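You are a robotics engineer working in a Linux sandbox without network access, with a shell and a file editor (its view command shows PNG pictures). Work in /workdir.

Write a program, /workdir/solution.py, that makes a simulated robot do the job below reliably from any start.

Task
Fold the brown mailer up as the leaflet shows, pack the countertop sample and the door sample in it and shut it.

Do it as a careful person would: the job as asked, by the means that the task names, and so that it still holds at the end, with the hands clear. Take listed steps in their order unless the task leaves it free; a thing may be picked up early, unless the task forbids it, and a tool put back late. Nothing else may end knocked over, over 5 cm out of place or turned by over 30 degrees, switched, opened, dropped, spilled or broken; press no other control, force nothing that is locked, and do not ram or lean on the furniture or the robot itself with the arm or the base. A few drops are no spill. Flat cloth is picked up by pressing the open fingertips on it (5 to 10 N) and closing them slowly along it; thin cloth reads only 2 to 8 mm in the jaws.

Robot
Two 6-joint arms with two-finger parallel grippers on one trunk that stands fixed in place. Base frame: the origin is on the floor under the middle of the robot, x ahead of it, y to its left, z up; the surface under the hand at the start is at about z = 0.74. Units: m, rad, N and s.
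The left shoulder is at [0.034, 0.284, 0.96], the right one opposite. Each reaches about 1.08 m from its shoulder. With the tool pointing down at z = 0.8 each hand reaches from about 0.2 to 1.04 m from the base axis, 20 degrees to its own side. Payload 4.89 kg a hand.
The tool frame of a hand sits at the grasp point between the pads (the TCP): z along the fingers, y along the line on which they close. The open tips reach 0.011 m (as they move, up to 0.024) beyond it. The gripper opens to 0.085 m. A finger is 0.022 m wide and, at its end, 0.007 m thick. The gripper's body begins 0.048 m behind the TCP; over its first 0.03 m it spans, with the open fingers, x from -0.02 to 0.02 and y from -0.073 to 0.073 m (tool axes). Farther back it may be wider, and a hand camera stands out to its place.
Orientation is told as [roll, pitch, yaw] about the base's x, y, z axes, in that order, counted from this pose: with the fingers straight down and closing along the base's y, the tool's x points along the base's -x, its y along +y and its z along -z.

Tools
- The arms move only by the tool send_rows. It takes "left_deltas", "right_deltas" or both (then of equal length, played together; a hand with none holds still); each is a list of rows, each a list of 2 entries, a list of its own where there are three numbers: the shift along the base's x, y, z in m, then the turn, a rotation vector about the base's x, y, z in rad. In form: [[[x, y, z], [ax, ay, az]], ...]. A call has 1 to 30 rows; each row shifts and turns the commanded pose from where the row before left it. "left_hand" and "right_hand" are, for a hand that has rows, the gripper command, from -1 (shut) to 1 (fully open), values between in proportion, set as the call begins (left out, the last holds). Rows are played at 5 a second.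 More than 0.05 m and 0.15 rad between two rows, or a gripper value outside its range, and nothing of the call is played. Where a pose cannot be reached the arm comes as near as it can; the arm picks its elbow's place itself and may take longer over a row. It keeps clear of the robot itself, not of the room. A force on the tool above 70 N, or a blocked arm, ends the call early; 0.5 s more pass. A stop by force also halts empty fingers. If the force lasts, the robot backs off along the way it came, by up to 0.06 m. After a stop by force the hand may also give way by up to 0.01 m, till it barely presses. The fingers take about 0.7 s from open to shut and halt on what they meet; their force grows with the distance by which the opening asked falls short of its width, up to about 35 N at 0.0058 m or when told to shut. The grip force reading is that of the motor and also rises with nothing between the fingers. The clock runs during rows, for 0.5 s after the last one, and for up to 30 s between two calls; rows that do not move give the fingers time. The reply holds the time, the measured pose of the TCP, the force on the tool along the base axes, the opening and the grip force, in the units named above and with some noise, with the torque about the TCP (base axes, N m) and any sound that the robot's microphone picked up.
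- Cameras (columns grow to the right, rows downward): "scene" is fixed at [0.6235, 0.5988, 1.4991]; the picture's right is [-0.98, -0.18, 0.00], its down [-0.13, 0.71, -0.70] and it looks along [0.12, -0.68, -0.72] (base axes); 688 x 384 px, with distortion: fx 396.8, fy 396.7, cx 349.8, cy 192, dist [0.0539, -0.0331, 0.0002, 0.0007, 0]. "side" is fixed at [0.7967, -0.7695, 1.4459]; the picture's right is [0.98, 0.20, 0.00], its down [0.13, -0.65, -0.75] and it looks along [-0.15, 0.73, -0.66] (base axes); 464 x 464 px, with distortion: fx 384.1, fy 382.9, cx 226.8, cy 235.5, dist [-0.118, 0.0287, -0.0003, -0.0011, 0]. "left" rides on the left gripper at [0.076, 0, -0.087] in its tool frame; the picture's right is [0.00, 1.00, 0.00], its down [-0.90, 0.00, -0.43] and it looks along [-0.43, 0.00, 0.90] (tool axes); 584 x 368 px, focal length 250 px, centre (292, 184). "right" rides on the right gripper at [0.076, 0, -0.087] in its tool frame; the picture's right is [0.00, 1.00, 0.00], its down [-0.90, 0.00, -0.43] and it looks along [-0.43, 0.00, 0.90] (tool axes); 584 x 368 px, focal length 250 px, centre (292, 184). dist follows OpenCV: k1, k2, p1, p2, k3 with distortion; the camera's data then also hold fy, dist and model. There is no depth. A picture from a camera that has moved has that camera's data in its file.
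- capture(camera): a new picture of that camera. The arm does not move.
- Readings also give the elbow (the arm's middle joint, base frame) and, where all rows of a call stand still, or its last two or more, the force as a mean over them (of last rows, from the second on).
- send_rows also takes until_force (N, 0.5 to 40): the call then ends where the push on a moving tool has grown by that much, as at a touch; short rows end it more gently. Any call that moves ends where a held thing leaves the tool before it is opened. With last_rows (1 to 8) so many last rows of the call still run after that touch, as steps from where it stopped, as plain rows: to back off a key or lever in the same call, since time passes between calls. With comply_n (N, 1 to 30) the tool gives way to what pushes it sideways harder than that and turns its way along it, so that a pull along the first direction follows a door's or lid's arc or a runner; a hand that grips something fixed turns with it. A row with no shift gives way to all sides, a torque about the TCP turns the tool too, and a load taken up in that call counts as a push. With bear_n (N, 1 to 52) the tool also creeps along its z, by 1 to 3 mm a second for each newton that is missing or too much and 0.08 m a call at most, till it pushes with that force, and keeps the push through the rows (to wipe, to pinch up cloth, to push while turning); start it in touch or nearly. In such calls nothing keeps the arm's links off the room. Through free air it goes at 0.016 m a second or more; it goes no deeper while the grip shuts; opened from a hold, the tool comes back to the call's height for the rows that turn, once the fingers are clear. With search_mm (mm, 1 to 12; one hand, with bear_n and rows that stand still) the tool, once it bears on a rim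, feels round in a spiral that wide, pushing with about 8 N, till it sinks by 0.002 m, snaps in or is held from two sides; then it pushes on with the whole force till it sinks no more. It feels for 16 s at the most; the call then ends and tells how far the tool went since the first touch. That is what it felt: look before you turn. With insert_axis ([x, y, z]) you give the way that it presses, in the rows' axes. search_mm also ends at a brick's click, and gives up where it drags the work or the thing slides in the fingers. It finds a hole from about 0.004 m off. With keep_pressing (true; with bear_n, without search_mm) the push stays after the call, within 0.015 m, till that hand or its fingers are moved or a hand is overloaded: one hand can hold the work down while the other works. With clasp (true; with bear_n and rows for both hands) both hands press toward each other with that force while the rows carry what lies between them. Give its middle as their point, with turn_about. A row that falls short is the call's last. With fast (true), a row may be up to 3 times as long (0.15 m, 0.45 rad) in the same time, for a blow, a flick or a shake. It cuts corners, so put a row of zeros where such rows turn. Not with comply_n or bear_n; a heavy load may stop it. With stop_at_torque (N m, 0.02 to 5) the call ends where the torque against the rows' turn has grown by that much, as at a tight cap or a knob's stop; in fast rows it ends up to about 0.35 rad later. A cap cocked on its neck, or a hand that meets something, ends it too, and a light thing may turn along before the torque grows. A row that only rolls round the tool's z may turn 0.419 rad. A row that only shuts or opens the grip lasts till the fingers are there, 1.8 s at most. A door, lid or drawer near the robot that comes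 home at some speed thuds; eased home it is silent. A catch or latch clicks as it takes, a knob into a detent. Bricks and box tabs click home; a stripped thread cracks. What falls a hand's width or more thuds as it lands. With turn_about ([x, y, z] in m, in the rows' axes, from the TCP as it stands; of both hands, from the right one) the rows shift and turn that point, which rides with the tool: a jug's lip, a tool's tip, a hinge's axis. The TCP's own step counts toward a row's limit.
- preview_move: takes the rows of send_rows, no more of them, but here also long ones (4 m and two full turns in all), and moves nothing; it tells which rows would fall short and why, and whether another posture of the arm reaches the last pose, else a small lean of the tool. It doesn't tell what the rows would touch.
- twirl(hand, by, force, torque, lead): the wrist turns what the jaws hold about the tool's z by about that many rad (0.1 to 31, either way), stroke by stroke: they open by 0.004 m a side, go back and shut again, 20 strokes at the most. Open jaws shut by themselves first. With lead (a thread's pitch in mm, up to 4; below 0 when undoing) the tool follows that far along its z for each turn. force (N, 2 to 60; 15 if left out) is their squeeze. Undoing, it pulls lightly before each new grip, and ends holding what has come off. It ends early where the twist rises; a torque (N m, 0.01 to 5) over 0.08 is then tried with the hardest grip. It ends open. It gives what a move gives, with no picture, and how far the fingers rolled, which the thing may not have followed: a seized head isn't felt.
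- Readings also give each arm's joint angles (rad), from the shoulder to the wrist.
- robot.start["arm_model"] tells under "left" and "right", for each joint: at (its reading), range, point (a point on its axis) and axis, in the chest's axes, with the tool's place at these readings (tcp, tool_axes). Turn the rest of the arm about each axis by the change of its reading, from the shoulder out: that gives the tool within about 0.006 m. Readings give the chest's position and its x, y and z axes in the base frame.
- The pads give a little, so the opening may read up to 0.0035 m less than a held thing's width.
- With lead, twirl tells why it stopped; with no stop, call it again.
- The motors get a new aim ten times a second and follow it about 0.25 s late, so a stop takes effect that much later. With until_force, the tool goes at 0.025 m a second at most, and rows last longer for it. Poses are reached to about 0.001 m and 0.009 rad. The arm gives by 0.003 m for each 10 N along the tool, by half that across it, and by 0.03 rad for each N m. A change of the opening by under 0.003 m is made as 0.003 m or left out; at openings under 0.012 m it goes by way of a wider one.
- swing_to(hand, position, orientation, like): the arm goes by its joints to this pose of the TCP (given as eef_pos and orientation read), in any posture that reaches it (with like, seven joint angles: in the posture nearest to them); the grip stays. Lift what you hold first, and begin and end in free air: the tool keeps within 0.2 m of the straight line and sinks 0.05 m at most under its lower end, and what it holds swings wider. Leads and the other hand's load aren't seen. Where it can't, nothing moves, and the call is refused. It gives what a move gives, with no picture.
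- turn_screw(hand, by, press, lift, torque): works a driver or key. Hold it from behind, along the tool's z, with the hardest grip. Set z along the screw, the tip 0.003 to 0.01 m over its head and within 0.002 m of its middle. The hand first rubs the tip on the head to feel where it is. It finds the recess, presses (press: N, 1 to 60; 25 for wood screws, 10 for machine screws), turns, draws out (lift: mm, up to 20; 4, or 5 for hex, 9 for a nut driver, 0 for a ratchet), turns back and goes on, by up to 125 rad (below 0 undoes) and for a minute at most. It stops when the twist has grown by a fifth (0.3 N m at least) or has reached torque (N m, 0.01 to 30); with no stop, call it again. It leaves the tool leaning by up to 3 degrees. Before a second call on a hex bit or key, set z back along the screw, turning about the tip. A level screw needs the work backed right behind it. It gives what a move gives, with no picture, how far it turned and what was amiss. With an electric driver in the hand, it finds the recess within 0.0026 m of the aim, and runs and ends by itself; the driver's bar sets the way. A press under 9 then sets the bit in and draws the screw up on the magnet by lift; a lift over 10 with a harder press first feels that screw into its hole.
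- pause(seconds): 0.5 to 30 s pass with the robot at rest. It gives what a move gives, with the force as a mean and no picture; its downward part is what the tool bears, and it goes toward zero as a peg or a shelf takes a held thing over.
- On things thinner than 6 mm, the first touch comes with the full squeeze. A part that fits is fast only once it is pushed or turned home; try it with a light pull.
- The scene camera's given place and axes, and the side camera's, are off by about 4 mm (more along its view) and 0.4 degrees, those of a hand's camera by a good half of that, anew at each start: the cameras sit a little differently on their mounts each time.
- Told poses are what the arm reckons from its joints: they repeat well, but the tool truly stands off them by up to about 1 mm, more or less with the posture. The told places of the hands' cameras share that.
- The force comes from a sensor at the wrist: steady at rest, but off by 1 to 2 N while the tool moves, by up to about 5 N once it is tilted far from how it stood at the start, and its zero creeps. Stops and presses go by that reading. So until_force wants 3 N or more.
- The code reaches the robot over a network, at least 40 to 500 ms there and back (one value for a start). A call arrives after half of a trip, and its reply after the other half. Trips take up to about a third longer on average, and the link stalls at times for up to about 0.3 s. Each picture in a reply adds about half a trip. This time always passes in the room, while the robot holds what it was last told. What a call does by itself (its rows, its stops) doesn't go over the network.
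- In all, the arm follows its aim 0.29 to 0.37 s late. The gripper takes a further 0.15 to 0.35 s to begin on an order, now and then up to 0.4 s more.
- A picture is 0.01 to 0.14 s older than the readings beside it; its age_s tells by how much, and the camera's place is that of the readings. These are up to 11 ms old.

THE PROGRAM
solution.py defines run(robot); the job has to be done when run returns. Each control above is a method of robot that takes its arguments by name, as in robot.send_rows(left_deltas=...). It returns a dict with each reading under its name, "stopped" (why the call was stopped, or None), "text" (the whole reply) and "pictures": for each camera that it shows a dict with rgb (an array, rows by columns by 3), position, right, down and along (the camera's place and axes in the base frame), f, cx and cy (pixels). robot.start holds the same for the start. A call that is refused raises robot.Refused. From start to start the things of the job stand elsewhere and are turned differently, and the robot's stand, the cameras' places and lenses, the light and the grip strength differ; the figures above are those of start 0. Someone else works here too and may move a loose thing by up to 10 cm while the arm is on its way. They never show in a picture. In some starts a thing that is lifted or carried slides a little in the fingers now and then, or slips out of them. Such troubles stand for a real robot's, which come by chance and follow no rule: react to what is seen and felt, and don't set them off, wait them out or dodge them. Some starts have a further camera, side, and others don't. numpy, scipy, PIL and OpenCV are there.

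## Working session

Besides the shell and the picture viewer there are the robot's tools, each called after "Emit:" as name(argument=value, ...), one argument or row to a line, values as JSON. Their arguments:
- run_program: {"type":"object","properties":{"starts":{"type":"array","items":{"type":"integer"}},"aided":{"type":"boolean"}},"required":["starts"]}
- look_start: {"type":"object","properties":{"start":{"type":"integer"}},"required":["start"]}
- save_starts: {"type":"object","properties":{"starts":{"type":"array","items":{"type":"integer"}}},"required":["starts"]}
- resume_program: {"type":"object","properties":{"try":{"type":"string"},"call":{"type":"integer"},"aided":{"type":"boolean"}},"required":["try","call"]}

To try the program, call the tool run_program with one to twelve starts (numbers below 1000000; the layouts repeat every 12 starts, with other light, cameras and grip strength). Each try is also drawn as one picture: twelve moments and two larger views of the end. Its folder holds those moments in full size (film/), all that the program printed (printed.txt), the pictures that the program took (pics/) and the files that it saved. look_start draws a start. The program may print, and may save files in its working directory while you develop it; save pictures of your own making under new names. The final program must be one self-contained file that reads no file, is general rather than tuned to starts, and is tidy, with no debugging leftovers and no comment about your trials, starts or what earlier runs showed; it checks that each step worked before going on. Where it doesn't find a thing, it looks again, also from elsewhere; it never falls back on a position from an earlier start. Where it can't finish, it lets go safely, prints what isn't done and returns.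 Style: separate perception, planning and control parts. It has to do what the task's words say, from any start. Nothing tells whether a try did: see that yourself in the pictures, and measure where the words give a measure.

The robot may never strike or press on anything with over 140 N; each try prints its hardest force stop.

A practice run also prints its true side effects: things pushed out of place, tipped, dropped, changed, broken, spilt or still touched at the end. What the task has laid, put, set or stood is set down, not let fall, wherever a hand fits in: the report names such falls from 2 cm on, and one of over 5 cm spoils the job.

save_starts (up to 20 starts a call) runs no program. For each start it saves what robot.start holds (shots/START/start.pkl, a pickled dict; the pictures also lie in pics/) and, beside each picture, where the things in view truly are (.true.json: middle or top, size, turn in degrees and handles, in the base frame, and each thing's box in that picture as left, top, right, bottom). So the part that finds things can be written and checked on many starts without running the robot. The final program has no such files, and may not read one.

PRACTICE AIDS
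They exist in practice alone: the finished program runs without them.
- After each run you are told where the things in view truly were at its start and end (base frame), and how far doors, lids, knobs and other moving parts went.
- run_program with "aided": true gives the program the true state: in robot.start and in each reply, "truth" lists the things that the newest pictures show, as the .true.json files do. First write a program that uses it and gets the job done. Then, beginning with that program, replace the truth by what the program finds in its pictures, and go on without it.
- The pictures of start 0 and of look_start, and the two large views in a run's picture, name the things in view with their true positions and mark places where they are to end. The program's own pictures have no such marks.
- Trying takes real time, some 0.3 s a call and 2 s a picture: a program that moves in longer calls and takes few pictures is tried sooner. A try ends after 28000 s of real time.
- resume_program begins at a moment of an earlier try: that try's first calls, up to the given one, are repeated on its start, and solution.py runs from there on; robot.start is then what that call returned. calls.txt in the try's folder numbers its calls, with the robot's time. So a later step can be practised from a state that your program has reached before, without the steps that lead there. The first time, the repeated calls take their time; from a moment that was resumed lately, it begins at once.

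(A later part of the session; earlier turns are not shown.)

```bash
cd /workdir; ls; wc -l src/*.py dev/*.py; cat mk
```

```text
dev
lg
mk
pics
runs
shots
solution.py
src
start0
v
   215 src/1_model.py
   416 src/2_see.py
   262 src/3_plan.py
   495 src/4_control.py
   320 src/5_job.py
    77 dev/base.py
    46 dev/base2.py
    25 dev/cam.py
    55 dev/dry.py
    14 dev/e1.py
     6 dev/e10.py
     7 dev/e11.py
    11 dev/e12.py
    11 dev/e13.py
    18 dev/e2.py
    32 dev/e3.py
    42 dev/e4.py
    36 dev/e5.py
     5 dev/e6.py
     5 dev/e7.py
     7 dev/e8.py
    22 dev/e9.py
   127 dev/kin.py
    21 dev/lay.py
    14 dev/load.py
    15 dev/ortho.py
    12 dev/rec.py
    12 dev/s1.py
   346 dev/steps.py
    23 dev/t1.py
    19 dev/t2.py
    10 dev/t3.py
    18 dev/t4.py
    17 dev/t5.py
  2761 total
#!/bin/bash
cd /workdir; cat dev/base.py dev/base2.py dev/steps.py dev/$1.py > solution.py
```

```bash
cd /workdir; cat src/1_model.py
```

```text
"""Fold the brown mailer, pack the two samples in it and shut it.

Lengths are in mm, angles in degrees, forces in N.  The mailer's own frame has its origin
under the middle of the base panel, u toward the lid, v to the left and z up.

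Parts: shapes (geometry, mailer, gripper), perception, planning, control, the job.
"""
import itertools
from collections import namedtuple

import cv2
import numpy as np
from scipy import ndimage
from scipy.spatial.transform import Rotation


class Trouble(Exception):
    """A step that did not go as it should."""


# ======================================================================================
# Shapes
# ======================================================================================

HANDS = ("left", "right")
SIDE = {"left": 1, "right": -1}
OTHER = {"left": "right", "right": "left"}
Pose = namedtuple("Pose", "p R")


def vec(*numbers):
    return np.array(numbers, float)


def sin(angle):
    return np.sin(np.radians(angle))


def cos(angle):
    return np.cos(np.radians(angle))


def heading(direction):
    return float(np.degrees(np.arctan2(direction[1], direction[0])))


def wrap(angle, period=360):
    return (angle + period / 2) % period - period / 2


def unit(a):
    return a / np.linalg.norm(a, axis=-1, keepdims=True)


def rot(axis, angle):
    """Rotation matrix about a unit axis."""
    x, y, z = axis
    cross = np.array([[0, -z, y], [z, 0, -x], [-y, x, 0]], float)
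    return np.eye(3) + sin(angle) * cross + (1 - cos(angle)) * cross @ cross


def rx(angle):
    return rot((1, 0, 0), angle)


def ry(angle):
    return rot((0, 1, 0), angle)


def rz(angle):
    return rot((0, 0, 1), angle)


def turn_between(start, end):
    """Rotation vector (rad) from one orientation to another."""
    return Rotation.from_matrix(end @ start.T).as_rotvec()


DOWN = np.diag([-1.0, 1.0, -1.0])
UP = vec(0, 0, 1)
FINGER_WIDTH, FINGER_THICKNESS, FULL_OPENING = 22.0, 7.0, 85.0


def pointing(azimuth, dip, roll=0):
    """Tool orientation whose fingers point along an azimuth, dipped below the level."""
    return rz(azimuth) @ ry(dip - 90) @ DOWN @ rz(roll)


def tip_length(opening):
    """How far the fingertips reach beyond the TCP; they swing on an arc."""
    return np.sqrt(57.5 ** 2 - (opening / 2 - 5.5) ** 2) - 33


def tip_bulge(R, normal, opening):
    """How far the outermost fingertip corner stands from the tips' middle along a normal."""
    return (FINGER_WIDTH / 2 * abs(normal @ R[:, 0])
            + (opening / 2 + FINGER_THICKNESS) * abs(normal @ R[:, 1]))


def block(x, y, z):
    return np.array(list(itertools.product(x, y, z)), float)


def gripper_parts(opening):
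    """Corners of the fingers, their links and the palm, in tool axes."""
    y, tip = opening / 2, tip_length(opening)
    finger = np.vstack([block((-11, 11), (y, y + 7), (tip,)),
                        block((-11, 11), (y, y + 13), (tip - 12, tip - 38))])
    knuckle = block((-14, 14), (y + 1, y + 31), (tip - 39, tip - 57))
    link = np.vstack([block((-19, 19), (y + 2, y + 14), (tip - 44,)), block((-19, 19), (7, 20), (-80,))])
    half = [finger, knuckle, link]
    return half + [part * (1, -1, 1) for part in half] + [block((-15, 15), (-25, 25), (-80, -50))]


def backed_off(pose, distance):
    return Pose(pose.p - pose.R[:, 2] * distance, pose.R)


def raised(pose, height):
    return Pose(pose.p + UP * height, pose.R)


class Frame:
    """An upright frame on the table; it turns local fingertip places into tool poses."""

    def __init__(self, origin, yaw):
        self.origin, self.yaw = vec(*origin), float(yaw)
        self.axes = rz(yaw)

    def world(self, points):
        return np.asarray(points, float) @ self.axes.T + self.origin

    def local(self, points):
        return (np.asarray(points, float) - self.origin) @ self.axes

    def shifted(self, pose, *shift):
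        return Pose(pose.p + self.axes @ vec(*shift), pose.R)

    def tips_at(self, point, R, opening=0):
        """The middle between the fingertips at a point."""
        R = self.axes @ R
        return Pose(self.world(point) - R[:, 2] * tip_length(opening), R)

    def tips_over(self, u, v, z, R, opening=0):
        """The lowest fingertip corner at height z."""
        return self.tips_at((u, v, z + tip_bulge(R, UP, opening)), R, opening)

    def tips_against(self, point, normal, R):
        """Shut fingertips touching the card at a point; the normal faces the fingers."""
        return self.tips_at(point + normal * (CARD / 2 + tip_bulge(R, normal, 0)), R)


CARD = 2.8
HALF_U, HALF_V, WALL, LID, FLAP = 61.5, 98.0, 65.5, 118.0, 58.5
SAMPLE = vec(100, 50, 19)
Panel = namedtuple("Panel", "parent hinge axis outline")


def mailer_panels():
    """The flat blank: each panel with its parent, its crease and its outline."""
    def strip(u0, u1, v0, v1):
        return [(u0, v0), (u1, v0), (u1, v1), (u0, v1)]

    flap_side = [(245, 82), (285, 82), (298, 76.5), (303.8, 63)]
    ear = [(63.5, 94), (124.2, 94), (122.3, 125), (109, 152), (67, 152), (63.5, 148)]
    wing = [(129.5, 86.5), (239, 86.5), (219.7, 142.4), (180, 142.4), (160, 131), (146.5, 119.5),
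            (137.7, 109.4), (131.7, 99.6)]
    panels = {
        "base": (None, (0, 0), (0, 1), strip(-HALF_U, HALF_U, -HALF_V, HALF_V)),
        "front wall": ("base", (-HALF_U, 0), (0, 1), strip(-126, -HALF_U, -94, 94)),
        "back wall": ("base", (HALF_U, 0), (0, -1), strip(HALF_U, 127, -94, 94)),
        "lid": ("back wall", (127, 0), (0, -1), strip(127, 245, -86.5, 86.5)),
        "tuck flap": ("lid", (245, 0), (0, -1),
                      [(u, -v) for u, v in flap_side] + flap_side[::-1]),
    }
    for hand, side in SIDE.items():
        for name, parent, crease, outline in (
                ("back ear", "back wall", 94, ear),
                ("front ear", "front wall", 94, [(-u, v) for u, v in ear]),
                ("wing", "lid", 86.5, wing),
                ("outer wall", "base", HALF_V, strip(-62.5, 62.5, HALF_V, 162.5)),
                ("wall top", hand + " outer wall", 162.5, strip(-58.5, 58.5, 162.5, 170)),
                ("inner wall", hand + " wall top", 170,
                 [(-58.5, 170), (58.5, 170), (56.5, 233), (-56.5, 233)])):
            panels[f"{hand} {name}"] = (parent, (0, side * crease), (side, 0),
                                        [(u, side * v) for u, v in outline])
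    return {name: Panel(parent, vec(*hinge, CARD / 2), vec(*axis, 0), np.array(outline, float))
            for name, (parent, hinge, axis, outline) in panels.items()}


PANELS = mailer_panels()
BLANK_CORNERS = np.vstack([np.c_[p.outline, np.zeros(len(p.outline))] for p in PANELS.values()])


class Mailer(Frame):
    """The mailer's place and the angle of each crease (0 is flat)."""

    def __init__(self, origin, yaw, folds=None):
        super().__init__(origin, yaw)
        self.folds = {**{name: 0.0 for name in PANELS}, **(folds or {})}

    def folded(self, folds):
        return Mailer(self.origin, self.yaw, {**self.folds, **folds})

    def placements(self):
        """For each panel the rotation and shift that take its flat points into the room."""
        placed = {None: (self.axes, self.origin)}
        for name, panel in PANELS.items():
            R, t = placed[panel.parent]
            fold = rot(panel.axis, self.folds[name])
            placed[name] = (R @ fold, t + R @ (panel.hinge - fold @ panel.hinge))
        del placed[None]
        return placed
```

```bash
cd /workdir; cat src/2_see.py
```

```text
# ======================================================================================
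# Perception
# ======================================================================================

# The table: a frame on its front edge, its free cells, each cell's distance to a standing
# thing, and how much higher than that frame each hand feels the top.
Table = namedtuple("Table", "frame free room touch")
Fit = namedtuple("Fit", "values support")
CELL = 4.0


class View:
    """One picture, its camera and the colour cues drawn from it."""

    def __init__(self, picture, mount, tool=None, opening=FULL_OPENING):
        self.rgb = np.asarray(picture["rgb"], np.float32)
        self.told = Pose(vec(*picture["position"]) * 1000,
                         np.array([picture["right"], picture["down"], picture["along"]]).T)
        self.focal = vec(picture["f"], picture.get("fy", picture["f"]))
        self.centre = vec(picture["cx"], picture["cy"]) - 0.5
        self.radial = picture.get("dist", (0, 0))[:2]
        self.mount = mount
        red, green, blue = np.log(cv2.GaussianBlur(self.rgb, (0, 0), 1.0) + 6).transpose(2, 0, 1)
        self.chroma = np.dstack([red - green, green - blue])
        self.brightness = (red + green + blue) / 3
        self.usable = np.ones(self.rgb.shape[:2], np.float32)
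        if tool is not None:
            for part in gripper_parts(opening):
                hull = cv2.convexHull(self.project(part @ tool.R.T + tool.p).astype(np.int32))
                cv2.fillConvexPoly(self.usable, hull, 0)
            self.usable = cv2.erode(self.usable, np.ones((15, 15), np.uint8))

    def camera(self):
        """The told camera pose, corrected by how the camera sits on its mount."""
        tilt = Rotation.from_rotvec(self.mount[3:], degrees=True).as_matrix()
        return Pose(self.told.p + self.told.R @ self.mount[:3], self.told.R @ tilt)

    def project(self, points):
        place, axes = self.camera()
        seen = (points - place) @ axes
        flat = seen[..., :2] / np.maximum(seen[..., 2:], 1)
        r2 = np.minimum((flat ** 2).sum(-1, keepdims=True), 2)
        return flat * (1 + self.radial[0] * r2 + self.radial[1] * r2 ** 2) * self.focal + self.centre

    @staticmethod
    def read(image, pixels):
        """Image values at a two-dimensional array of pixel places; zero outside."""
        return cv2.remap(image, np.clip(pixels, -9, 9999).astype(np.float32), None, cv2.INTER_LINEAR)

    def from_above(self, image, grid):
        """An image laid onto a grid of points, and where that is valid."""
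        pixels = self.project(grid)
        return self.read(image, pixels), self.read(self.usable, pixels) > 0.99


def table_grid(frame, z=0.0, u=(-300, 700), v=(-900, 900), cell=CELL):
    us, vs = np.meshgrid(np.arange(*u, cell), np.arange(*v, cell), indexing="ij")
    return frame.world(np.dstack([us, vs, np.full_like(us, z)]))


def stamp(shape, polygons, origin, cell=CELL):
    """Mask of (u, v) polygons on a grid whose first cell lies at origin."""
    mask = np.zeros(shape, np.uint8)
    for polygon in polygons:
        corners = (np.asarray(polygon)[:, :2] - origin)[:, ::-1] / cell
        cv2.fillPoly(mask, [np.round(corners * 16).astype(np.int32)], 1, shift=4)
    return mask > 0


def best_matches(evidence, polygons, turns, rim, cell, count):
    """Cells and turns at which polygons cover high evidence with low evidence round them."""
    half = int((max(np.linalg.norm(p, axis=1).max() for p in polygons) + rim) / cell) + 1
    scores = []
    for turn in turns:
        inside = stamp((2 * half + 1,) * 2, [p @ rz(turn)[:2, :2].T for p in polygons],
                       -half * cell, cell)
        ring = ~inside & (ndimage.distance_transform_edt(~inside) * cell <= rim)
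        kernel = (inside / inside.sum() - ring / ring.sum()).astype(np.float32)
        scores.append(cv2.filter2D(evidence.astype(np.float32), -1, kernel, borderType=cv2.BORDER_CONSTANT))
    top, turn = np.max(scores, 0), np.argmax(scores, 0)
    peaks = np.argwhere(top == ndimage.maximum_filter(top, 21))
    peaks = sorted(map(tuple, peaks), key=lambda peak: -top[peak])[:count]
    return [(peak, turns[turn[peak]]) for peak in peaks]


class Plates:
    """Flat convex plates of one thickness, with points along their rims."""

    def __init__(self, outlines, thickness, spacing):
        self.thickness, self.sides = thickness, []
        owners, points, outward = [], [], []
        for k, outline in enumerate(outlines):
            runs = np.roll(outline, -1, 0) - outline
            normals = unit(runs[:, ::-1] * (1, -1))
            normals *= np.sign(((outline - outline.mean(0)) * normals).sum(1, keepdims=True))
            self.sides.append((normals, (outline * normals).sum(1)))
            for corner, run, normal in zip(outline, runs, normals):
                count = int(np.linalg.norm(run) / spacing)
                for share in np.arange(1, count) / max(count, 1):
                    owners.append(k)
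                    points.append([*(corner + run * share), thickness / 2])
                    outward.append([*normal, 0])
        self.owners, self.points, self.outward = map(np.array, (owners, points, outward))

    def placed(self, placements):
        """Rim points, their outward directions and their plates' normals in the room."""
        R = np.array([R for R, _ in placements])[self.owners]
        t = np.array([t for _, t in placements])[self.owners]
        return (np.einsum("nij,nj->ni", R, self.points) + t,
                np.einsum("nij,nj->ni", R, self.outward), R[:, :, 2])

    def distances(self, placements, eye, rays):
        """How far each ray from the eye runs till it meets each plate; inf for a miss."""
        lengths = np.full((len(placements), len(rays)), np.inf)
        for k, ((R, t), (normals, offsets)) in enumerate(zip(placements, self.sides)):
            start, along = (eye - t) @ R, rays @ R
            length = (self.thickness / 2 - start[2]) / (along[:, 2] + 1e-9)
            met = start[:2] + along[:, :2] * length[:, None]
            hit = (length > 0) & (met @ normals.T <= offsets + 0.7).all(1)
            lengths[k, hit] = length[hit]
        return lengths

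    def gaps(self, placements, points):
        """Rough distance from each point to the nearest plate."""
        gaps = []
        for (R, t), (normals, offsets) in zip(placements, self.sides):
            flat = (points - t) @ R
            beyond = (flat[:, :2] @ normals.T - offsets).max(1)
            above = np.abs(flat[:, 2] - self.thickness / 2) - self.thickness / 2
            gaps.append(np.hypot(np.maximum(beyond, 0), np.maximum(above, 0)))
        return np.min(gaps, 0)


MAILER_PLATES = Plates([panel.outline for panel in PANELS.values()], CARD, 6)
SAMPLE_OUTLINE = np.array([(-1, -1), (1, -1), (1, 1), (-1, 1)]) * SAMPLE[:2] / 2
# The countertop sample is grey all over; of the door sample only the top face is.
SAMPLE_PLATES = {"countertop sample": Plates([SAMPLE_OUTLINE], SAMPLE[2], 3),
                 "door sample": Plates([SAMPLE_OUTLINE], 1.0, 3)}
Rims = namedtuple("Rims", "index face pixels normals outer")


def visible_rims(view, plates, placements):
    """The rim points that the view should show, and which of them border the background."""
    points, outward, normals = plates.placed(placements)
    eye = view.camera().p
    rays, ranges = unit(points - eye), np.linalg.norm(points - eye, axis=1)
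    away = unit(np.cross(rays, np.cross(outward, normals)))
    away *= np.sign((away * outward).sum(1, keepdims=True) + 1e-9)
    face = np.sign((away * normals).sum(1)) * plates.thickness / 2
    edge = points + normals * face[:, None]
    own = np.arange(len(placements))[:, None] == plates.owners
    before = np.where(own, np.inf, plates.distances(placements, eye, unit(edge - away * 2 - eye)))
    beside = np.where(own, np.inf, plates.distances(placements, eye, unit(edge + away * 4 - eye)))
    behind, neighbour = beside.min(0), beside.argmin(0)
    slant = np.abs((np.array([R[:, 2] for R, _ in placements])[neighbour] * normals).sum(1))
    seamless = (slant > cos(35)) & (behind < ranges + 25)
    shown = (before.min(0) > ranges - 6) & (behind > ranges - 6) & ~seamless
    pixels = view.project(edge)
    tangents = unit(view.project(edge + np.cross(outward, normals)) - pixels + 1e-9)
    across = tangents[:, ::-1] * (1, -1)
    across *= np.sign((across * (view.project(edge + away) - pixels)).sum(1, keepdims=True))
    index = np.flatnonzero(shown & (view.read(view.usable, pixels[None])[0] > 0.99))
    return Rims(index, face[index], pixels[index], across[index], np.isinf(behind[index]))


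def edge_strength(view, rims, offsets, hue):
    """How much of an edge lies at each offset along the rims' normals.

    Toward the background the colour must also change as hue says: it weighs the two chroma
    channels such that the thing's own side is the higher one.
    """
    lines = rims.pixels[:, None] + rims.normals[:, None] * offsets[:, None]
    tangents = rims.normals[:, None, ::-1] * (1, -1)

    def step(image, gap):
        ahead, behind = (np.mean([view.read(image, lines + rims.normals[:, None] * way * gap + tangents * k)
                                  for k in (-1.5, 0, 1.5)], 0) for way in (1, -1))
        return behind - ahead, (behind + ahead) / 2

    change, level = step(view.rgb, 0.8)
    contrast = np.linalg.norm(change, axis=2) / (np.linalg.norm(level, axis=2).mean(1, keepdims=True) + 20)
    tint = np.clip(step(view.chroma, 2.0)[0] @ hue / 0.15, 0, 1.5)
    strength = np.sqrt(contrast / 0.15) * np.where(rims.outer[:, None], tint, 0.8)
    return strength * (view.read(view.usable, lines) > 0.99)


def find_edges(view, rims, reach, hue):
    """For each rim point the offset of the likeliest edge within reach, and a weight for it."""
    offsets = np.arange(-reach, reach + 0.1, 0.5)
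    strength = edge_strength(view, rims, offsets, hue)
    best = (strength * (1 - 0.35 * (offsets / reach) ** 2))[:, 1:-1].argmax(1) + 1
    before, peak, after = (strength[np.arange(len(best)), best + k] for k in (-1, 0, 1))
    shift = np.clip((after - before) / (2 * np.maximum(2 * peak - before - after, 1e-6)), -1, 1)
    return offsets[best] + 0.5 * shift, np.clip((peak - 0.3) / 0.5, 0, 1)


def fit_plates(views, plates, arrange, start, spread, hue, reaches):
    """Tune values till the plates placed by arrange(values) lie on the pictures' edges.

    spread tells how far each value is expected to lie from start.  The support is, for each
    plate, the count of rim points with an edge on them and the count of those in view.
    """
    values = vec(*start)
    for reach in reaches:
        placements = arrange(values)
        rims = [(view, visible_rims(view, plates, placements)) for view in views]
        rims = [(view, rim) for view, rim in rims if len(rim.index)]
        if not rims:
            return Fit(values, np.zeros((len(placements), 2)))
        found, weights = np.hstack([find_edges(view, rim, reach, hue) for view, rim in rims])

        def misses(trial):
            points, _, normals = plates.placed(arrange(trial))
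            return np.hstack([((view.project(points[rim.index] + normals[rim.index] * rim.face[:, None])
                                - rim.pixels) * rim.normals).sum(1) for view, rim in rims]) - found

        miss = misses(values)
        slopes = np.array([misses(values + nudge) - miss for nudge in np.diag(spread) / 100]).T * 100
        change = np.zeros(len(values))
        for scale in (reach / 2, reach / 3, reach / 4, reach / 4):
            trust = weights / (1 + ((miss + slopes @ change) / scale) ** 2) ** 2 / 6
            change = -np.linalg.solve(slopes.T * trust @ slopes + np.eye(len(values)),
                                      slopes.T * trust @ miss + (values - start) / spread)
        values = values + change * spread
    on_edge = (weights > 0.3) & (np.abs(misses(values)) < 1.5)
    owners = np.hstack([plates.owners[rim.index] for _, rim in rims])
    return Fit(values, np.c_[np.bincount(owners, on_edge, len(placements)),
                             np.bincount(owners, minlength=len(placements))])


def share_supported(fit):
    return fit.support[:, 0].sum() / max(fit.support[:, 1].sum(), 40)


CARD_HUE, GREY_HUE = vec(-0.5, 1.0), vec(-0.7, -0.7)


def mean_from_above(views, images, grid):
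    laid = [view.from_above(image, grid) for view, image in zip(views, images)]
    count = sum(valid for _, valid in laid)
    return sum(image * valid for image, valid in laid) / np.maximum(count, 1), count > 0


def spot_blank(views, table_z):
    """The flat blank, searched for over the whole table; None if it isn't in the pictures."""
    grid = table_grid(Frame((600, 0, table_z), 0), cell=6)
    cues = []
    for view in views:
        cue = (view.chroma @ CARD_HUE).astype(np.float32)
        laid, valid = view.from_above(cue, grid)
        cues.append(np.clip(cue - np.median(laid[valid]), -0.1, 0.25))
    evidence, _ = mean_from_above(views, cues, grid)
    outlines = [panel.outline for panel in PANELS.values()]
    fits = [refine_mailer(views, Mailer(grid[cell], yaw), {}, 15)
            for cell, yaw in best_matches(evidence, outlines, range(-180, 180, 5), 24, 6, 6)]
    return max(fits, key=lambda found: found[1].support[:, 0].sum())


def refine_mailer(views, guess, loose, doubt=6.0):
    """Fit the mailer's place and the loose creases near a guess; gives the mailer and the fit."""
    def mailer(values):
        return Mailer((*values[:2], guess.origin[2]), values[2],
                      {**guess.folds, **dict(zip(loose, values[3:]))})

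    fit = fit_plates(views, MAILER_PLATES, lambda values: list(mailer(values).placements().values()),
                     vec(*guess.origin[:2], guess.yaw, *[guess.folds[name] for name in loose]),
                     vec(doubt, doubt, doubt / 2, *[loose[name] for name in loose]),
                     CARD_HUE, (12, 8, 5, 3, 3))
    return mailer(fit.values), fit


def calibrate(views, mounts, blank):
    """Find how the hand cameras sit on their mounts from views of the flat blank."""
    def arrange(values):
        mounts["left"][:], mounts["right"][:] = values[3:9], values[9:]
        return list(Mailer((*values[:2], blank.origin[2]), values[2]).placements().values())

    fit = fit_plates(views, MAILER_PLATES, arrange, vec(*blank.origin[:2], blank.yaw, *[0] * 12),
                     vec(10, 10, 3, *[2.5, 2.5, 2.5, 0.3, 0.3, 0.3] * 2), CARD_HUE, (8, 5, 3, 3, 3))
    arrange(fit.values)
    return Mailer((*fit.values[:2], blank.origin[2]), fit.values[2]), fit


def find_table_edge(views, blank):
    """A frame on the table's front edge, u pointing into the table."""
    best = (0, None)
    for yaw in np.arange(-12, 12.1, 0.5):
        frame = Frame((0, blank.origin[1], blank.origin[2]), yaw)
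        grid = table_grid(frame, u=(300, blank.origin[0] + 40), v=(-450, 450), cell=2)[:, ::6]
        steps, counts = 0, 0
        for view in views:
            laid, valid = view.from_above(view.brightness, np.ascontiguousarray(grid))
            valid = valid[2:] & valid[:-2]
            steps = steps + (np.minimum(np.abs(laid[2:] - laid[:-2]), 0.3) * valid).sum(1)
            counts = counts + valid.sum(1)
        line = ndimage.gaussian_filter1d(steps / np.maximum(counts, 40), 0.7)
        if line.max() > best[0]:
            best = (line.max(), Frame(frame.world((302 + 2 * line.argmax(), 0, 0)), yaw))
    return best[1] if best[0] > 0.08 else None


def footprint(frame, polygons, margin=0):
    """Cells of the frame's table grid within a margin of polygons in the room."""
    grid = table_grid(frame)
    covered = stamp(grid.shape[:2], [frame.local(polygon) for polygon in polygons],
                    frame.local(grid[0, 0])[:2])
    return ndimage.distance_transform_edt(~covered) * CELL <= margin


def outlines_of(mailer):
    return [np.c_[panel.outline, np.zeros(len(panel.outline))] @ R.T + t
            for panel, (R, t) in zip(PANELS.values(), mailer.placements().values())]


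def outline_of(sample):
    return sample.world(np.c_[SAMPLE_OUTLINE, np.zeros(4)])


def table_colours(views, frame, blank):
    """The chroma of the bare table in each view, taken from round the blank."""
    grid = table_grid(frame)
    ring = (footprint(frame, outlines_of(blank), 60) & ~footprint(frame, outlines_of(blank), 12)
            & (frame.local(grid)[..., 0] > 10))
    laid = [view.from_above(view.chroma, grid) for view in views]
    overall = np.median(np.vstack([chroma[valid & ring] for chroma, valid in laid]), 0)
    return [np.median(chroma[valid & ring], 0) if (valid & ring).sum() > 200 else overall
            for chroma, valid in laid]


def bare_table(views, frame, blank):
    """Cells that at least one view shows as plain, table-coloured surface."""
    grid = table_grid(frame)
    bare = np.zeros(grid.shape[:2], bool)
    for view, colour in zip(views, table_colours(views, frame, blank)):
        smooth = cv2.GaussianBlur(view.brightness, (0, 0), 1)
        busy = np.hypot(*np.gradient(smooth)) > 0.05
        odd = np.linalg.norm(cv2.GaussianBlur(view.chroma, (0, 0), 1) - colour, axis=2) > 0.12
        laid, valid = view.from_above((busy | odd).astype(np.float32), grid)
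        bare |= ndimage.binary_opening(valid & (laid < 0.5), np.ones((5, 5)))
    return bare & (frame.local(grid)[..., 0] > 0)


def map_table(views, frame, blank, samples, touch):
    """The table with the blank and the samples thought away."""
    loose = footprint(frame, outlines_of(blank), 12)
    for sample in samples:
        loose |= footprint(frame, [outline_of(sample)], 10)
    on_table = frame.local(table_grid(frame))[..., 0] > 12
    taken = ndimage.binary_opening(on_table & ~loose & ~bare_table(views, frame, blank), np.ones((3, 3)))
    return Table(frame, on_table & ~taken, ndimage.distance_transform_edt(~taken) * CELL, touch)


def refine_sample(views, name, guess, reaches=(8, 5, 3, 3)):
    """Fit a sample that lies flat near a guess; gives its frame and the share of rim found."""
    plates = SAMPLE_PLATES[name]
    lift = guess.origin[2] + SAMPLE[2] - plates.thickness
    fit = fit_plates(views, plates, lambda values: [(rz(values[2]), vec(*values[:2], lift))],
                     vec(*guess.origin[:2], guess.yaw), vec(8, 8, 8), GREY_HUE, reaches)
    return Frame((*fit.values[:2], guess.origin[2]), fit.values[2]), share_supported(fit)


def name_sample(views, sample):
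    """Tell the samples by their tops: a white label on a dark face or on a pale one."""
    top = table_grid(sample, SAMPLE[2], (-70, 71), (-45, 46), 2)
    u, v = np.abs(sample.local(top))[..., :2].transpose(2, 0, 1)
    zones = ((u < 16) & (v < 10), (u > 25) & (u < 46) & (v < 22), (u > 60) | (v > 37))
    levels = []
    for view in views:
        laid, valid = view.from_above(view.brightness, top)
        if all(valid[zone].mean() > 0.45 for zone in zones):
            levels.append([np.percentile(laid[zone & valid], share)
                           for zone, share in zip(zones, (75, 35, 50))])
    if not levels:
        return None
    label, ends, around = np.median(levels, 0)
    if label - around < 0.15:
        return None
    return "door sample" if label - ends > 0.46 else "countertop sample"


def spot_samples(views, frame, u=(-40, 480), v=(-800, 800), count=12):
    """The samples that lie flat in a part of a frame's plane, by name."""
    grid = table_grid(frame, SAMPLE[2], u, v)
    cues = []
    for view in views:
        cue = (view.chroma @ GREY_HUE).astype(np.float32)
        laid, valid = view.from_above(cue, grid)
        cues.append(np.clip(cue - np.median(laid[valid] if valid.any() else 0), 0, 0.2))
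    evidence, _ = mean_from_above(views, cues, grid)
    found = {}
    for cell, turn in best_matches(evidence, [SAMPLE_OUTLINE], range(-90, 90, 10), 16, CELL, count):
        guess = Frame(grid[cell] - UP * SAMPLE[2], frame.yaw + turn)
        for name in SAMPLE_PLATES:
            sample, share = refine_sample(views, name, guess)
            if share > found.get(name, (None, 0.5))[1] and name_sample(views, sample) == name:
                found[name] = (sample, share)
    return {name: sample for name, (sample, _) in found.items()}


def refine_held(view, name, sample):
    """Where a sample is that may have slid or tipped in the fingers: its pose and the share found."""
    plates = SAMPLE_PLATES[name]

    def pose(values):
        R = sample.R @ ry(values[2])
        return Pose(sample.p + sample.R @ vec(values[0], 0, values[1]), R)

    def arrange(values):
        place, R = pose(values)
        return [(R, place + R[:, 2] * (SAMPLE[2] - plates.thickness))]

    fit = max((fit_plates([view], plates, arrange, vec(shift, 0, 0), vec(8, 4, 6), GREY_HUE, (16, 10, 6, 4))
               for shift in (0, -12, 12)), key=lambda fit: fit.support[0, 0])
    return pose(fit.values), share_supported(fit)
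```

```bash
cd /workdir; cat src/3_plan.py
```

```text
# ======================================================================================
# Planning
# ======================================================================================

def path_rows(starts, paths, step, turn):
    """Cut {hand: [poses]} into short rows; the hands reach their n-th poses together."""
    rows, here = [], dict(starts)
    for k in range(max(len(path) for path in paths.values())):
        goals = {hand: path[min(k, len(path) - 1)] for hand, path in paths.items()}
        legs = {hand: (goal.p - here[hand].p, turn_between(here[hand].R, goal.R))
                for hand, goal in goals.items()}
        count = max(max(np.linalg.norm(shift) / step, np.degrees(np.linalg.norm(spin)) / turn, 1)
                    for shift, spin in legs.values())
        count = int(np.ceil(count - 1e-6))
        for share in np.arange(1, count + 1) / count:
            rows.append({hand: Pose(here[hand].p + shift * share,
                                    Rotation.from_rotvec(spin * share).as_matrix() @ here[hand].R)
                         for hand, (shift, spin) in legs.items()})
        here = goals
    return rows


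def view_pose(frame, hand, target=(30, 0, 40), distance=370, lean=30, pitch=10):
    """Pose from which the hand's camera shows a target in the part clear of the fingers."""
    R = frame.axes @ rx(-SIDE[hand] * lean) @ ry(-pitch) @ DOWN
    sight = R @ vec(-sin(20), 0, cos(20))
    return Pose(frame.world(target) - sight * distance - R @ vec(76, 0, -87), R)


class ArmModel:
    """Kinematics of one arm, to tell beforehand what it reaches and what room it takes."""

    def __init__(self, start, hand):
        model = start["arm_model"][hand]
        chest, axes = vec(*start["chest position"]) * 1000, np.array(start["chest axes"]).T
        self.moving = [k for k, axis in enumerate(model["axis"]) if np.any(axis)]
        self.rest = np.degrees(model["at"])[self.moving]
        self.limits = np.degrees(model["range"])[self.moving].T + vec(8, -8)[:, None]
        self.points = np.array(model["point"])[self.moving] * 1000 @ axes.T + chest
        self.axes = unit(np.array(model["axis"])[self.moving] @ axes.T)
        self.tool = Pose(axes @ model["tcp"] * 1000 + chest, axes @ np.array(model["tool_axes"]).T)

    def forward(self, joints):
        R, t, points, axes = np.eye(3), np.zeros(3), [], []
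        for point, axis, angle in zip(self.points, self.axes, joints - self.rest):
            points.append(R @ point + t)
            axes.append(R @ axis)
            turn = rot(axis, angle)
            R, t = R @ turn, t + R @ (point - turn @ point)
        return Pose(R @ self.tool.p + t, R @ self.tool.R), np.array(points), np.array(axes)

    def solve(self, pose, joints):
        """Joint angles near the given ones for a pose; None if there are none."""
        for _ in range(12):
            tool, points, axes = self.forward(joints)
            error = np.r_[(pose.p - tool.p) / 500, turn_between(tool.R, pose.R)]
            if np.linalg.norm(error) < 2e-3:
                return joints
            slopes = np.c_[np.cross(axes, tool.p - points) / 500, axes]
            change = np.degrees(np.linalg.solve(slopes @ slopes.T + 1e-4 * np.eye(6), slopes @ error))
            joints = np.clip(joints + change * min(1, 25 / np.abs(change).max()), *self.limits)
        return None

    def spheres(self, joints):
        """Centres and radii of spheres that enclose the arm from the elbow to the fingers."""
        tool, points, _ = self.forward(joints)
        wrist, palm = backed_off(tool, 242).p, backed_off(tool, 65).p
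        chain = [(points[2], points[3], 58), (points[3], points[4], 48), (points[4], wrist, 48),
                 (wrist, palm, 46), (palm - tool.R[:, 1] * 35, palm + tool.R[:, 1] * 35, 38),
                 (palm, tool.p, 25), (palm, tool.p + tool.R @ vec(82, 0, -100), 26)]
        return np.vstack([np.c_[np.linspace(a, b, 6), np.full(6, radius)] for a, b, radius in chain])


class Reach:
    """Tries tool paths on the models of both arms."""

    def __init__(self, start):
        self.arms = {hand: ArmModel(start, hand) for hand in HANDS}

    def poses_made(self, joints, paths):
        """How many of the paths' poses the arms get to while staying apart."""
        joints = {hand: joints[hand][arm.moving] for hand, arm in self.arms.items()}
        here = {hand: self.arms[hand].forward(joints[hand])[0] for hand in paths}
        count = max(len(path) for path in paths.values())
        for k in range(count):
            goals = {hand: [path[min(k, len(path) - 1)]] for hand, path in paths.items()}
            for here in path_rows(here, goals, 90, 30):
                joints.update({hand: self.arms[hand].solve(pose, joints[hand]) for hand, pose in here.items()})
                if any(angles is None for angles in joints.values()):
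                    return k
                left, right = (self.arms[hand].spheres(joints[hand]) for hand in HANDS)
                apart = np.linalg.norm(left[:, None, :3] - right[:, :3], axis=2) - left[:, 3:] - right[:, 3]
                if apart.min() < 15:
                    return k
        return count

    def allows(self, joints, paths):
        return self.poses_made(joints, paths) == max(len(path) for path in paths.values())


# ---- Where the work is done -----------------------------------------------------------

OVERHANG_U = 23
BLANK_MIDDLE = vec(61, 0, 0)


def free_span(table, blank):
    """How far the free strip along the table's edge goes to the right and to the left."""
    cells = table.frame.local(table_grid(table.frame))
    u, v = cells[..., 0], cells[..., 1]
    taken = ndimage.binary_opening(~table.free & (u > 15) & (u < 380), np.ones((4, 4)))
    middle = table.frame.local(blank.origin)[1]
    return (v[taken & (v < middle)].max(initial=middle - 800),
            v[taken & (v > middle)].min(initial=middle + 800))


def work_place(table, blank):
    """The blank's place for folding: lid away from the robot, front over the table's edge.

    The overhang lets a finger get under the front wall and under the side flaps.
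    """
    right, left = free_span(table, blank)
    low, high = right + 360, left - 400
    ahead = table.frame.local((table.frame.origin[0], 30, 0))[1]
    v = np.clip(ahead, low, high) if low < high else (low + high) / 2
    return Mailer(table.frame.world((OVERHANG_U, v, 0)), table.frame.yaw)


def edge_u(table, box, v):
    """Where the table's edge crosses the mailer's line at v."""
    return -table.frame.local(box.world((0, v, 0)))[0] / cos(box.yaw - table.frame.yaw)


def blank_route(table, blank, goal):
    """Places from the blank's to the goal that keep it on the free part of the table."""
    right, left = free_span(table, goal)
    turn = wrap(goal.yaw - blank.yaw)
    first, last = (table.frame.local(place.world(BLANK_MIDDLE)) for place in (blank, goal))
    now = table.frame.local(blank.world(BLANK_CORNERS))
    low = min(right + 25, now[:, 1].min())
    far, high = max(420, now[:, 0].max()), max(left - 25, now[:, 1].max())
    count = int(max(abs(turn) / 5, np.linalg.norm(last - first) / 25)) + 1
    route = []
    for share in np.arange(1, count + 1) / count:
        yaw = blank.yaw + turn * share
        corners = (BLANK_CORNERS - BLANK_MIDDLE) @ rz(yaw - table.frame.yaw).T
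        middle = first + (last - first) * min(1, share * max(1, abs(turn) / 60))
        middle[0] = min(middle[0], far - corners[:, 0].max())
        if share < 1:
            middle[1] = np.clip(middle[1], low - corners[:, 1].min(), high - corners[:, 1].max())
        route.append(Mailer(table.frame.world(middle) - rz(yaw) @ BLANK_MIDDLE, yaw))
    return route


# Inner corners of the blank's outline: a fingertip's place in each, and the way out of it.
FRONT_NOOK, BACK_NOOK, WING_NOOK = ((-74.5, 160), (-6, 6)), ((74.5, 160), (6, 6)), ((136, 130), (2, 12))
NOOK_PAIRS = ((FRONT_NOOK, BACK_NOOK), (BACK_NOOK, FRONT_NOOK), (FRONT_NOOK, WING_NOOK),
              (WING_NOOK, FRONT_NOOK), (WING_NOOK, WING_NOOK))
Stroke = namedtuple("Stroke", "above down along away end")


def plan_stroke(reach, joints, table, blank, route):
    """Two fingertips in opposite nooks cage the blank; take the pair that gets it farthest."""
    best, best_count = None, 0
    for pair, flip in itertools.product(NOOK_PAIRS, (1, -1)):
        nooks = {hand: np.array(nook) * (1, SIDE[hand] * flip) for hand, nook in zip(HANDS, pair)}
        across = blank.axes[:2, :2] @ (nooks["left"][0] - nooks["right"][0])
        if abs(wrap(heading(across) - 90)) > 75:
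            continue
        R = rz(wrap(blank.yaw, 180) - blank.yaw) @ DOWN

        def tips(place, hand, out=0, lift=0):
            u, v = nooks[hand][0] + nooks[hand][1] * out
            return place.tips_at((u, v, table.touch[hand] + 0.8 + lift), R)

        paths = {hand: [tips(blank, hand, 1, 60)] + [tips(place, hand) for place in [blank] + route]
                 for hand in HANDS}
        count = reach.poses_made(joints, paths) - 2
        if count > best_count:
            end, best_count = route[count - 1], count
            best = Stroke({hand: paths[hand][:1] for hand in HANDS},
                          {hand: [tips(blank, hand, 1)] for hand in HANDS},
                          {hand: paths[hand][1:count + 2] for hand in HANDS},
                          {hand: [tips(end, hand, 0.5), tips(end, hand, 0.5, 60)] for hand in HANDS}, end)
        if best_count == len(route):
            break
    return best


# ---- Samples --------------------------------------------------------------------------

Grasp = namedtuple("Grasp", "hand pose")
GRASP_OPENING, HOVER = 63, 110
GRIPPER_POINTS = np.vstack([part.mean(0) + (part - part.mean(0)) * share
                            for part in gripper_parts(GRASP_OPENING) + [
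                                block((-55, -20, 20, 60, 100), (-17, 17), (-122, -85)),
                                block((-30, 30), (-30, 30), (-100, -140, -180))]
                            for share in (1, 0.6)])


def keep_out(table, route):
    """Cells that the blank sweeps or that the hands need for folding it."""
    goal = route[-1]
    room = [goal.world([(-130, -v, 0), (u, -v, 0), (u, v, 0), (-130, v, 0)]) for u, v in ((320, 190), (70, 240))]
    return footprint(table.frame, [shape for place in route for shape in outlines_of(place)] + room, 14)


def room_at(table, pose, box, others):
    """Least distance from the gripper at a pose to the mailer, other samples and other things."""
    points = GRIPPER_POINTS @ pose.R.T + pose.p
    gaps = [MAILER_PLATES.gaps(list(box.placements().values()), points[points[:, 2] > box.origin[2] + 12])]
    gaps += [SAMPLE_PLATES["countertop sample"].gaps([(other.axes, other.origin)], points) for other in others]
    cells = np.round((table.frame.local(points) - table.frame.local(table_grid(table.frame)[0, 0])) / CELL)
    apart = ndimage.map_coordinates(table.room, cells[:, :2].T, order=0, mode="nearest")
    return min(min(gap.min() for gap in gaps), apart.min() + 20)


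def grasp_pose(sample, lean, tilt=0):
    """Fingers across the sample's middle, the wrist leaning toward the camera's side."""
    R = rx(tilt) @ ry(-lean) @ DOWN
    low = sample.tips_over(0, 0, 3.5, R, 50 if tilt else 0)
    return sample.shifted(low, 8 * sin(lean), 0, 0)


def plan_grasp(reach, joints, table, box, sample, others):
    """The reachable grasp with enough room that is the plainest; None if there is none."""
    options = []
    for half_turn, lean, tilt in itertools.product((0, 180), (13, 22, 30), (0, 7, -7)):
        yaw = wrap(sample.yaw + half_turn)
        if abs(yaw) < 125:
            pose = grasp_pose(Frame(sample.origin, yaw), lean, tilt)
            room = min(room_at(table, place, box, others) for place in (pose, raised(pose, 50)))
            options.append((abs(yaw) / 10 + lean / 3 + 2 * abs(tilt) + 4 * max(0, 10 - room), room, pose))
    nearer = "left" if box.local(sample.origin)[1] > 0 else "right"
    for hand in (nearer, OTHER[nearer]):
        for _, room, pose in sorted(options, key=lambda option: option[0]):
            if room > 1 and reach.allows(joints, {hand: [backed_off(pose, HOVER), pose, raised(pose, 80)]}):
                return Grasp(hand, pose)
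    return None


def carried(sample, grasp_at, place):
    """The tool's pose that puts a sample, held from a pose, at another place."""
    turn = place.axes @ sample.axes.T
    return Pose(place.origin + turn @ (grasp_at.p - sample.origin), turn @ grasp_at.R)


def parking_places(table, avoid, sample, others):
    """Free places for a sample, with room for the fingers, the nearest first."""
    blocked = avoid | (table.room < 25) | (table.frame.local(table_grid(table.frame))[..., 0] < 30)
    if others:
        blocked |= footprint(table.frame, [outline_of(other) for other in others], 30)
    grid, places = table_grid(table.frame), []
    for turn in (0, 90, -45, 45):
        shape = stamp((31, 31), [SAMPLE_OUTLINE @ rz(turn)[:2, :2].T], -15 * CELL)
        fits = cv2.dilate(blocked.astype(np.uint8), shape.astype(np.uint8)) == 0
        for spot, room in zip(grid[::5, ::5][fits[::5, ::5]], table.room[::5, ::5][fits[::5, ::5]]):
            cost = np.linalg.norm(spot - sample.origin) + 2 * max(0, 100 - room) + max(0, spot[0] - 780)
            places.append((cost + abs(turn) / 3, Frame(spot, table.frame.yaw + turn)))
    return [place for _, place in sorted(places, key=lambda option: option[0])]
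```

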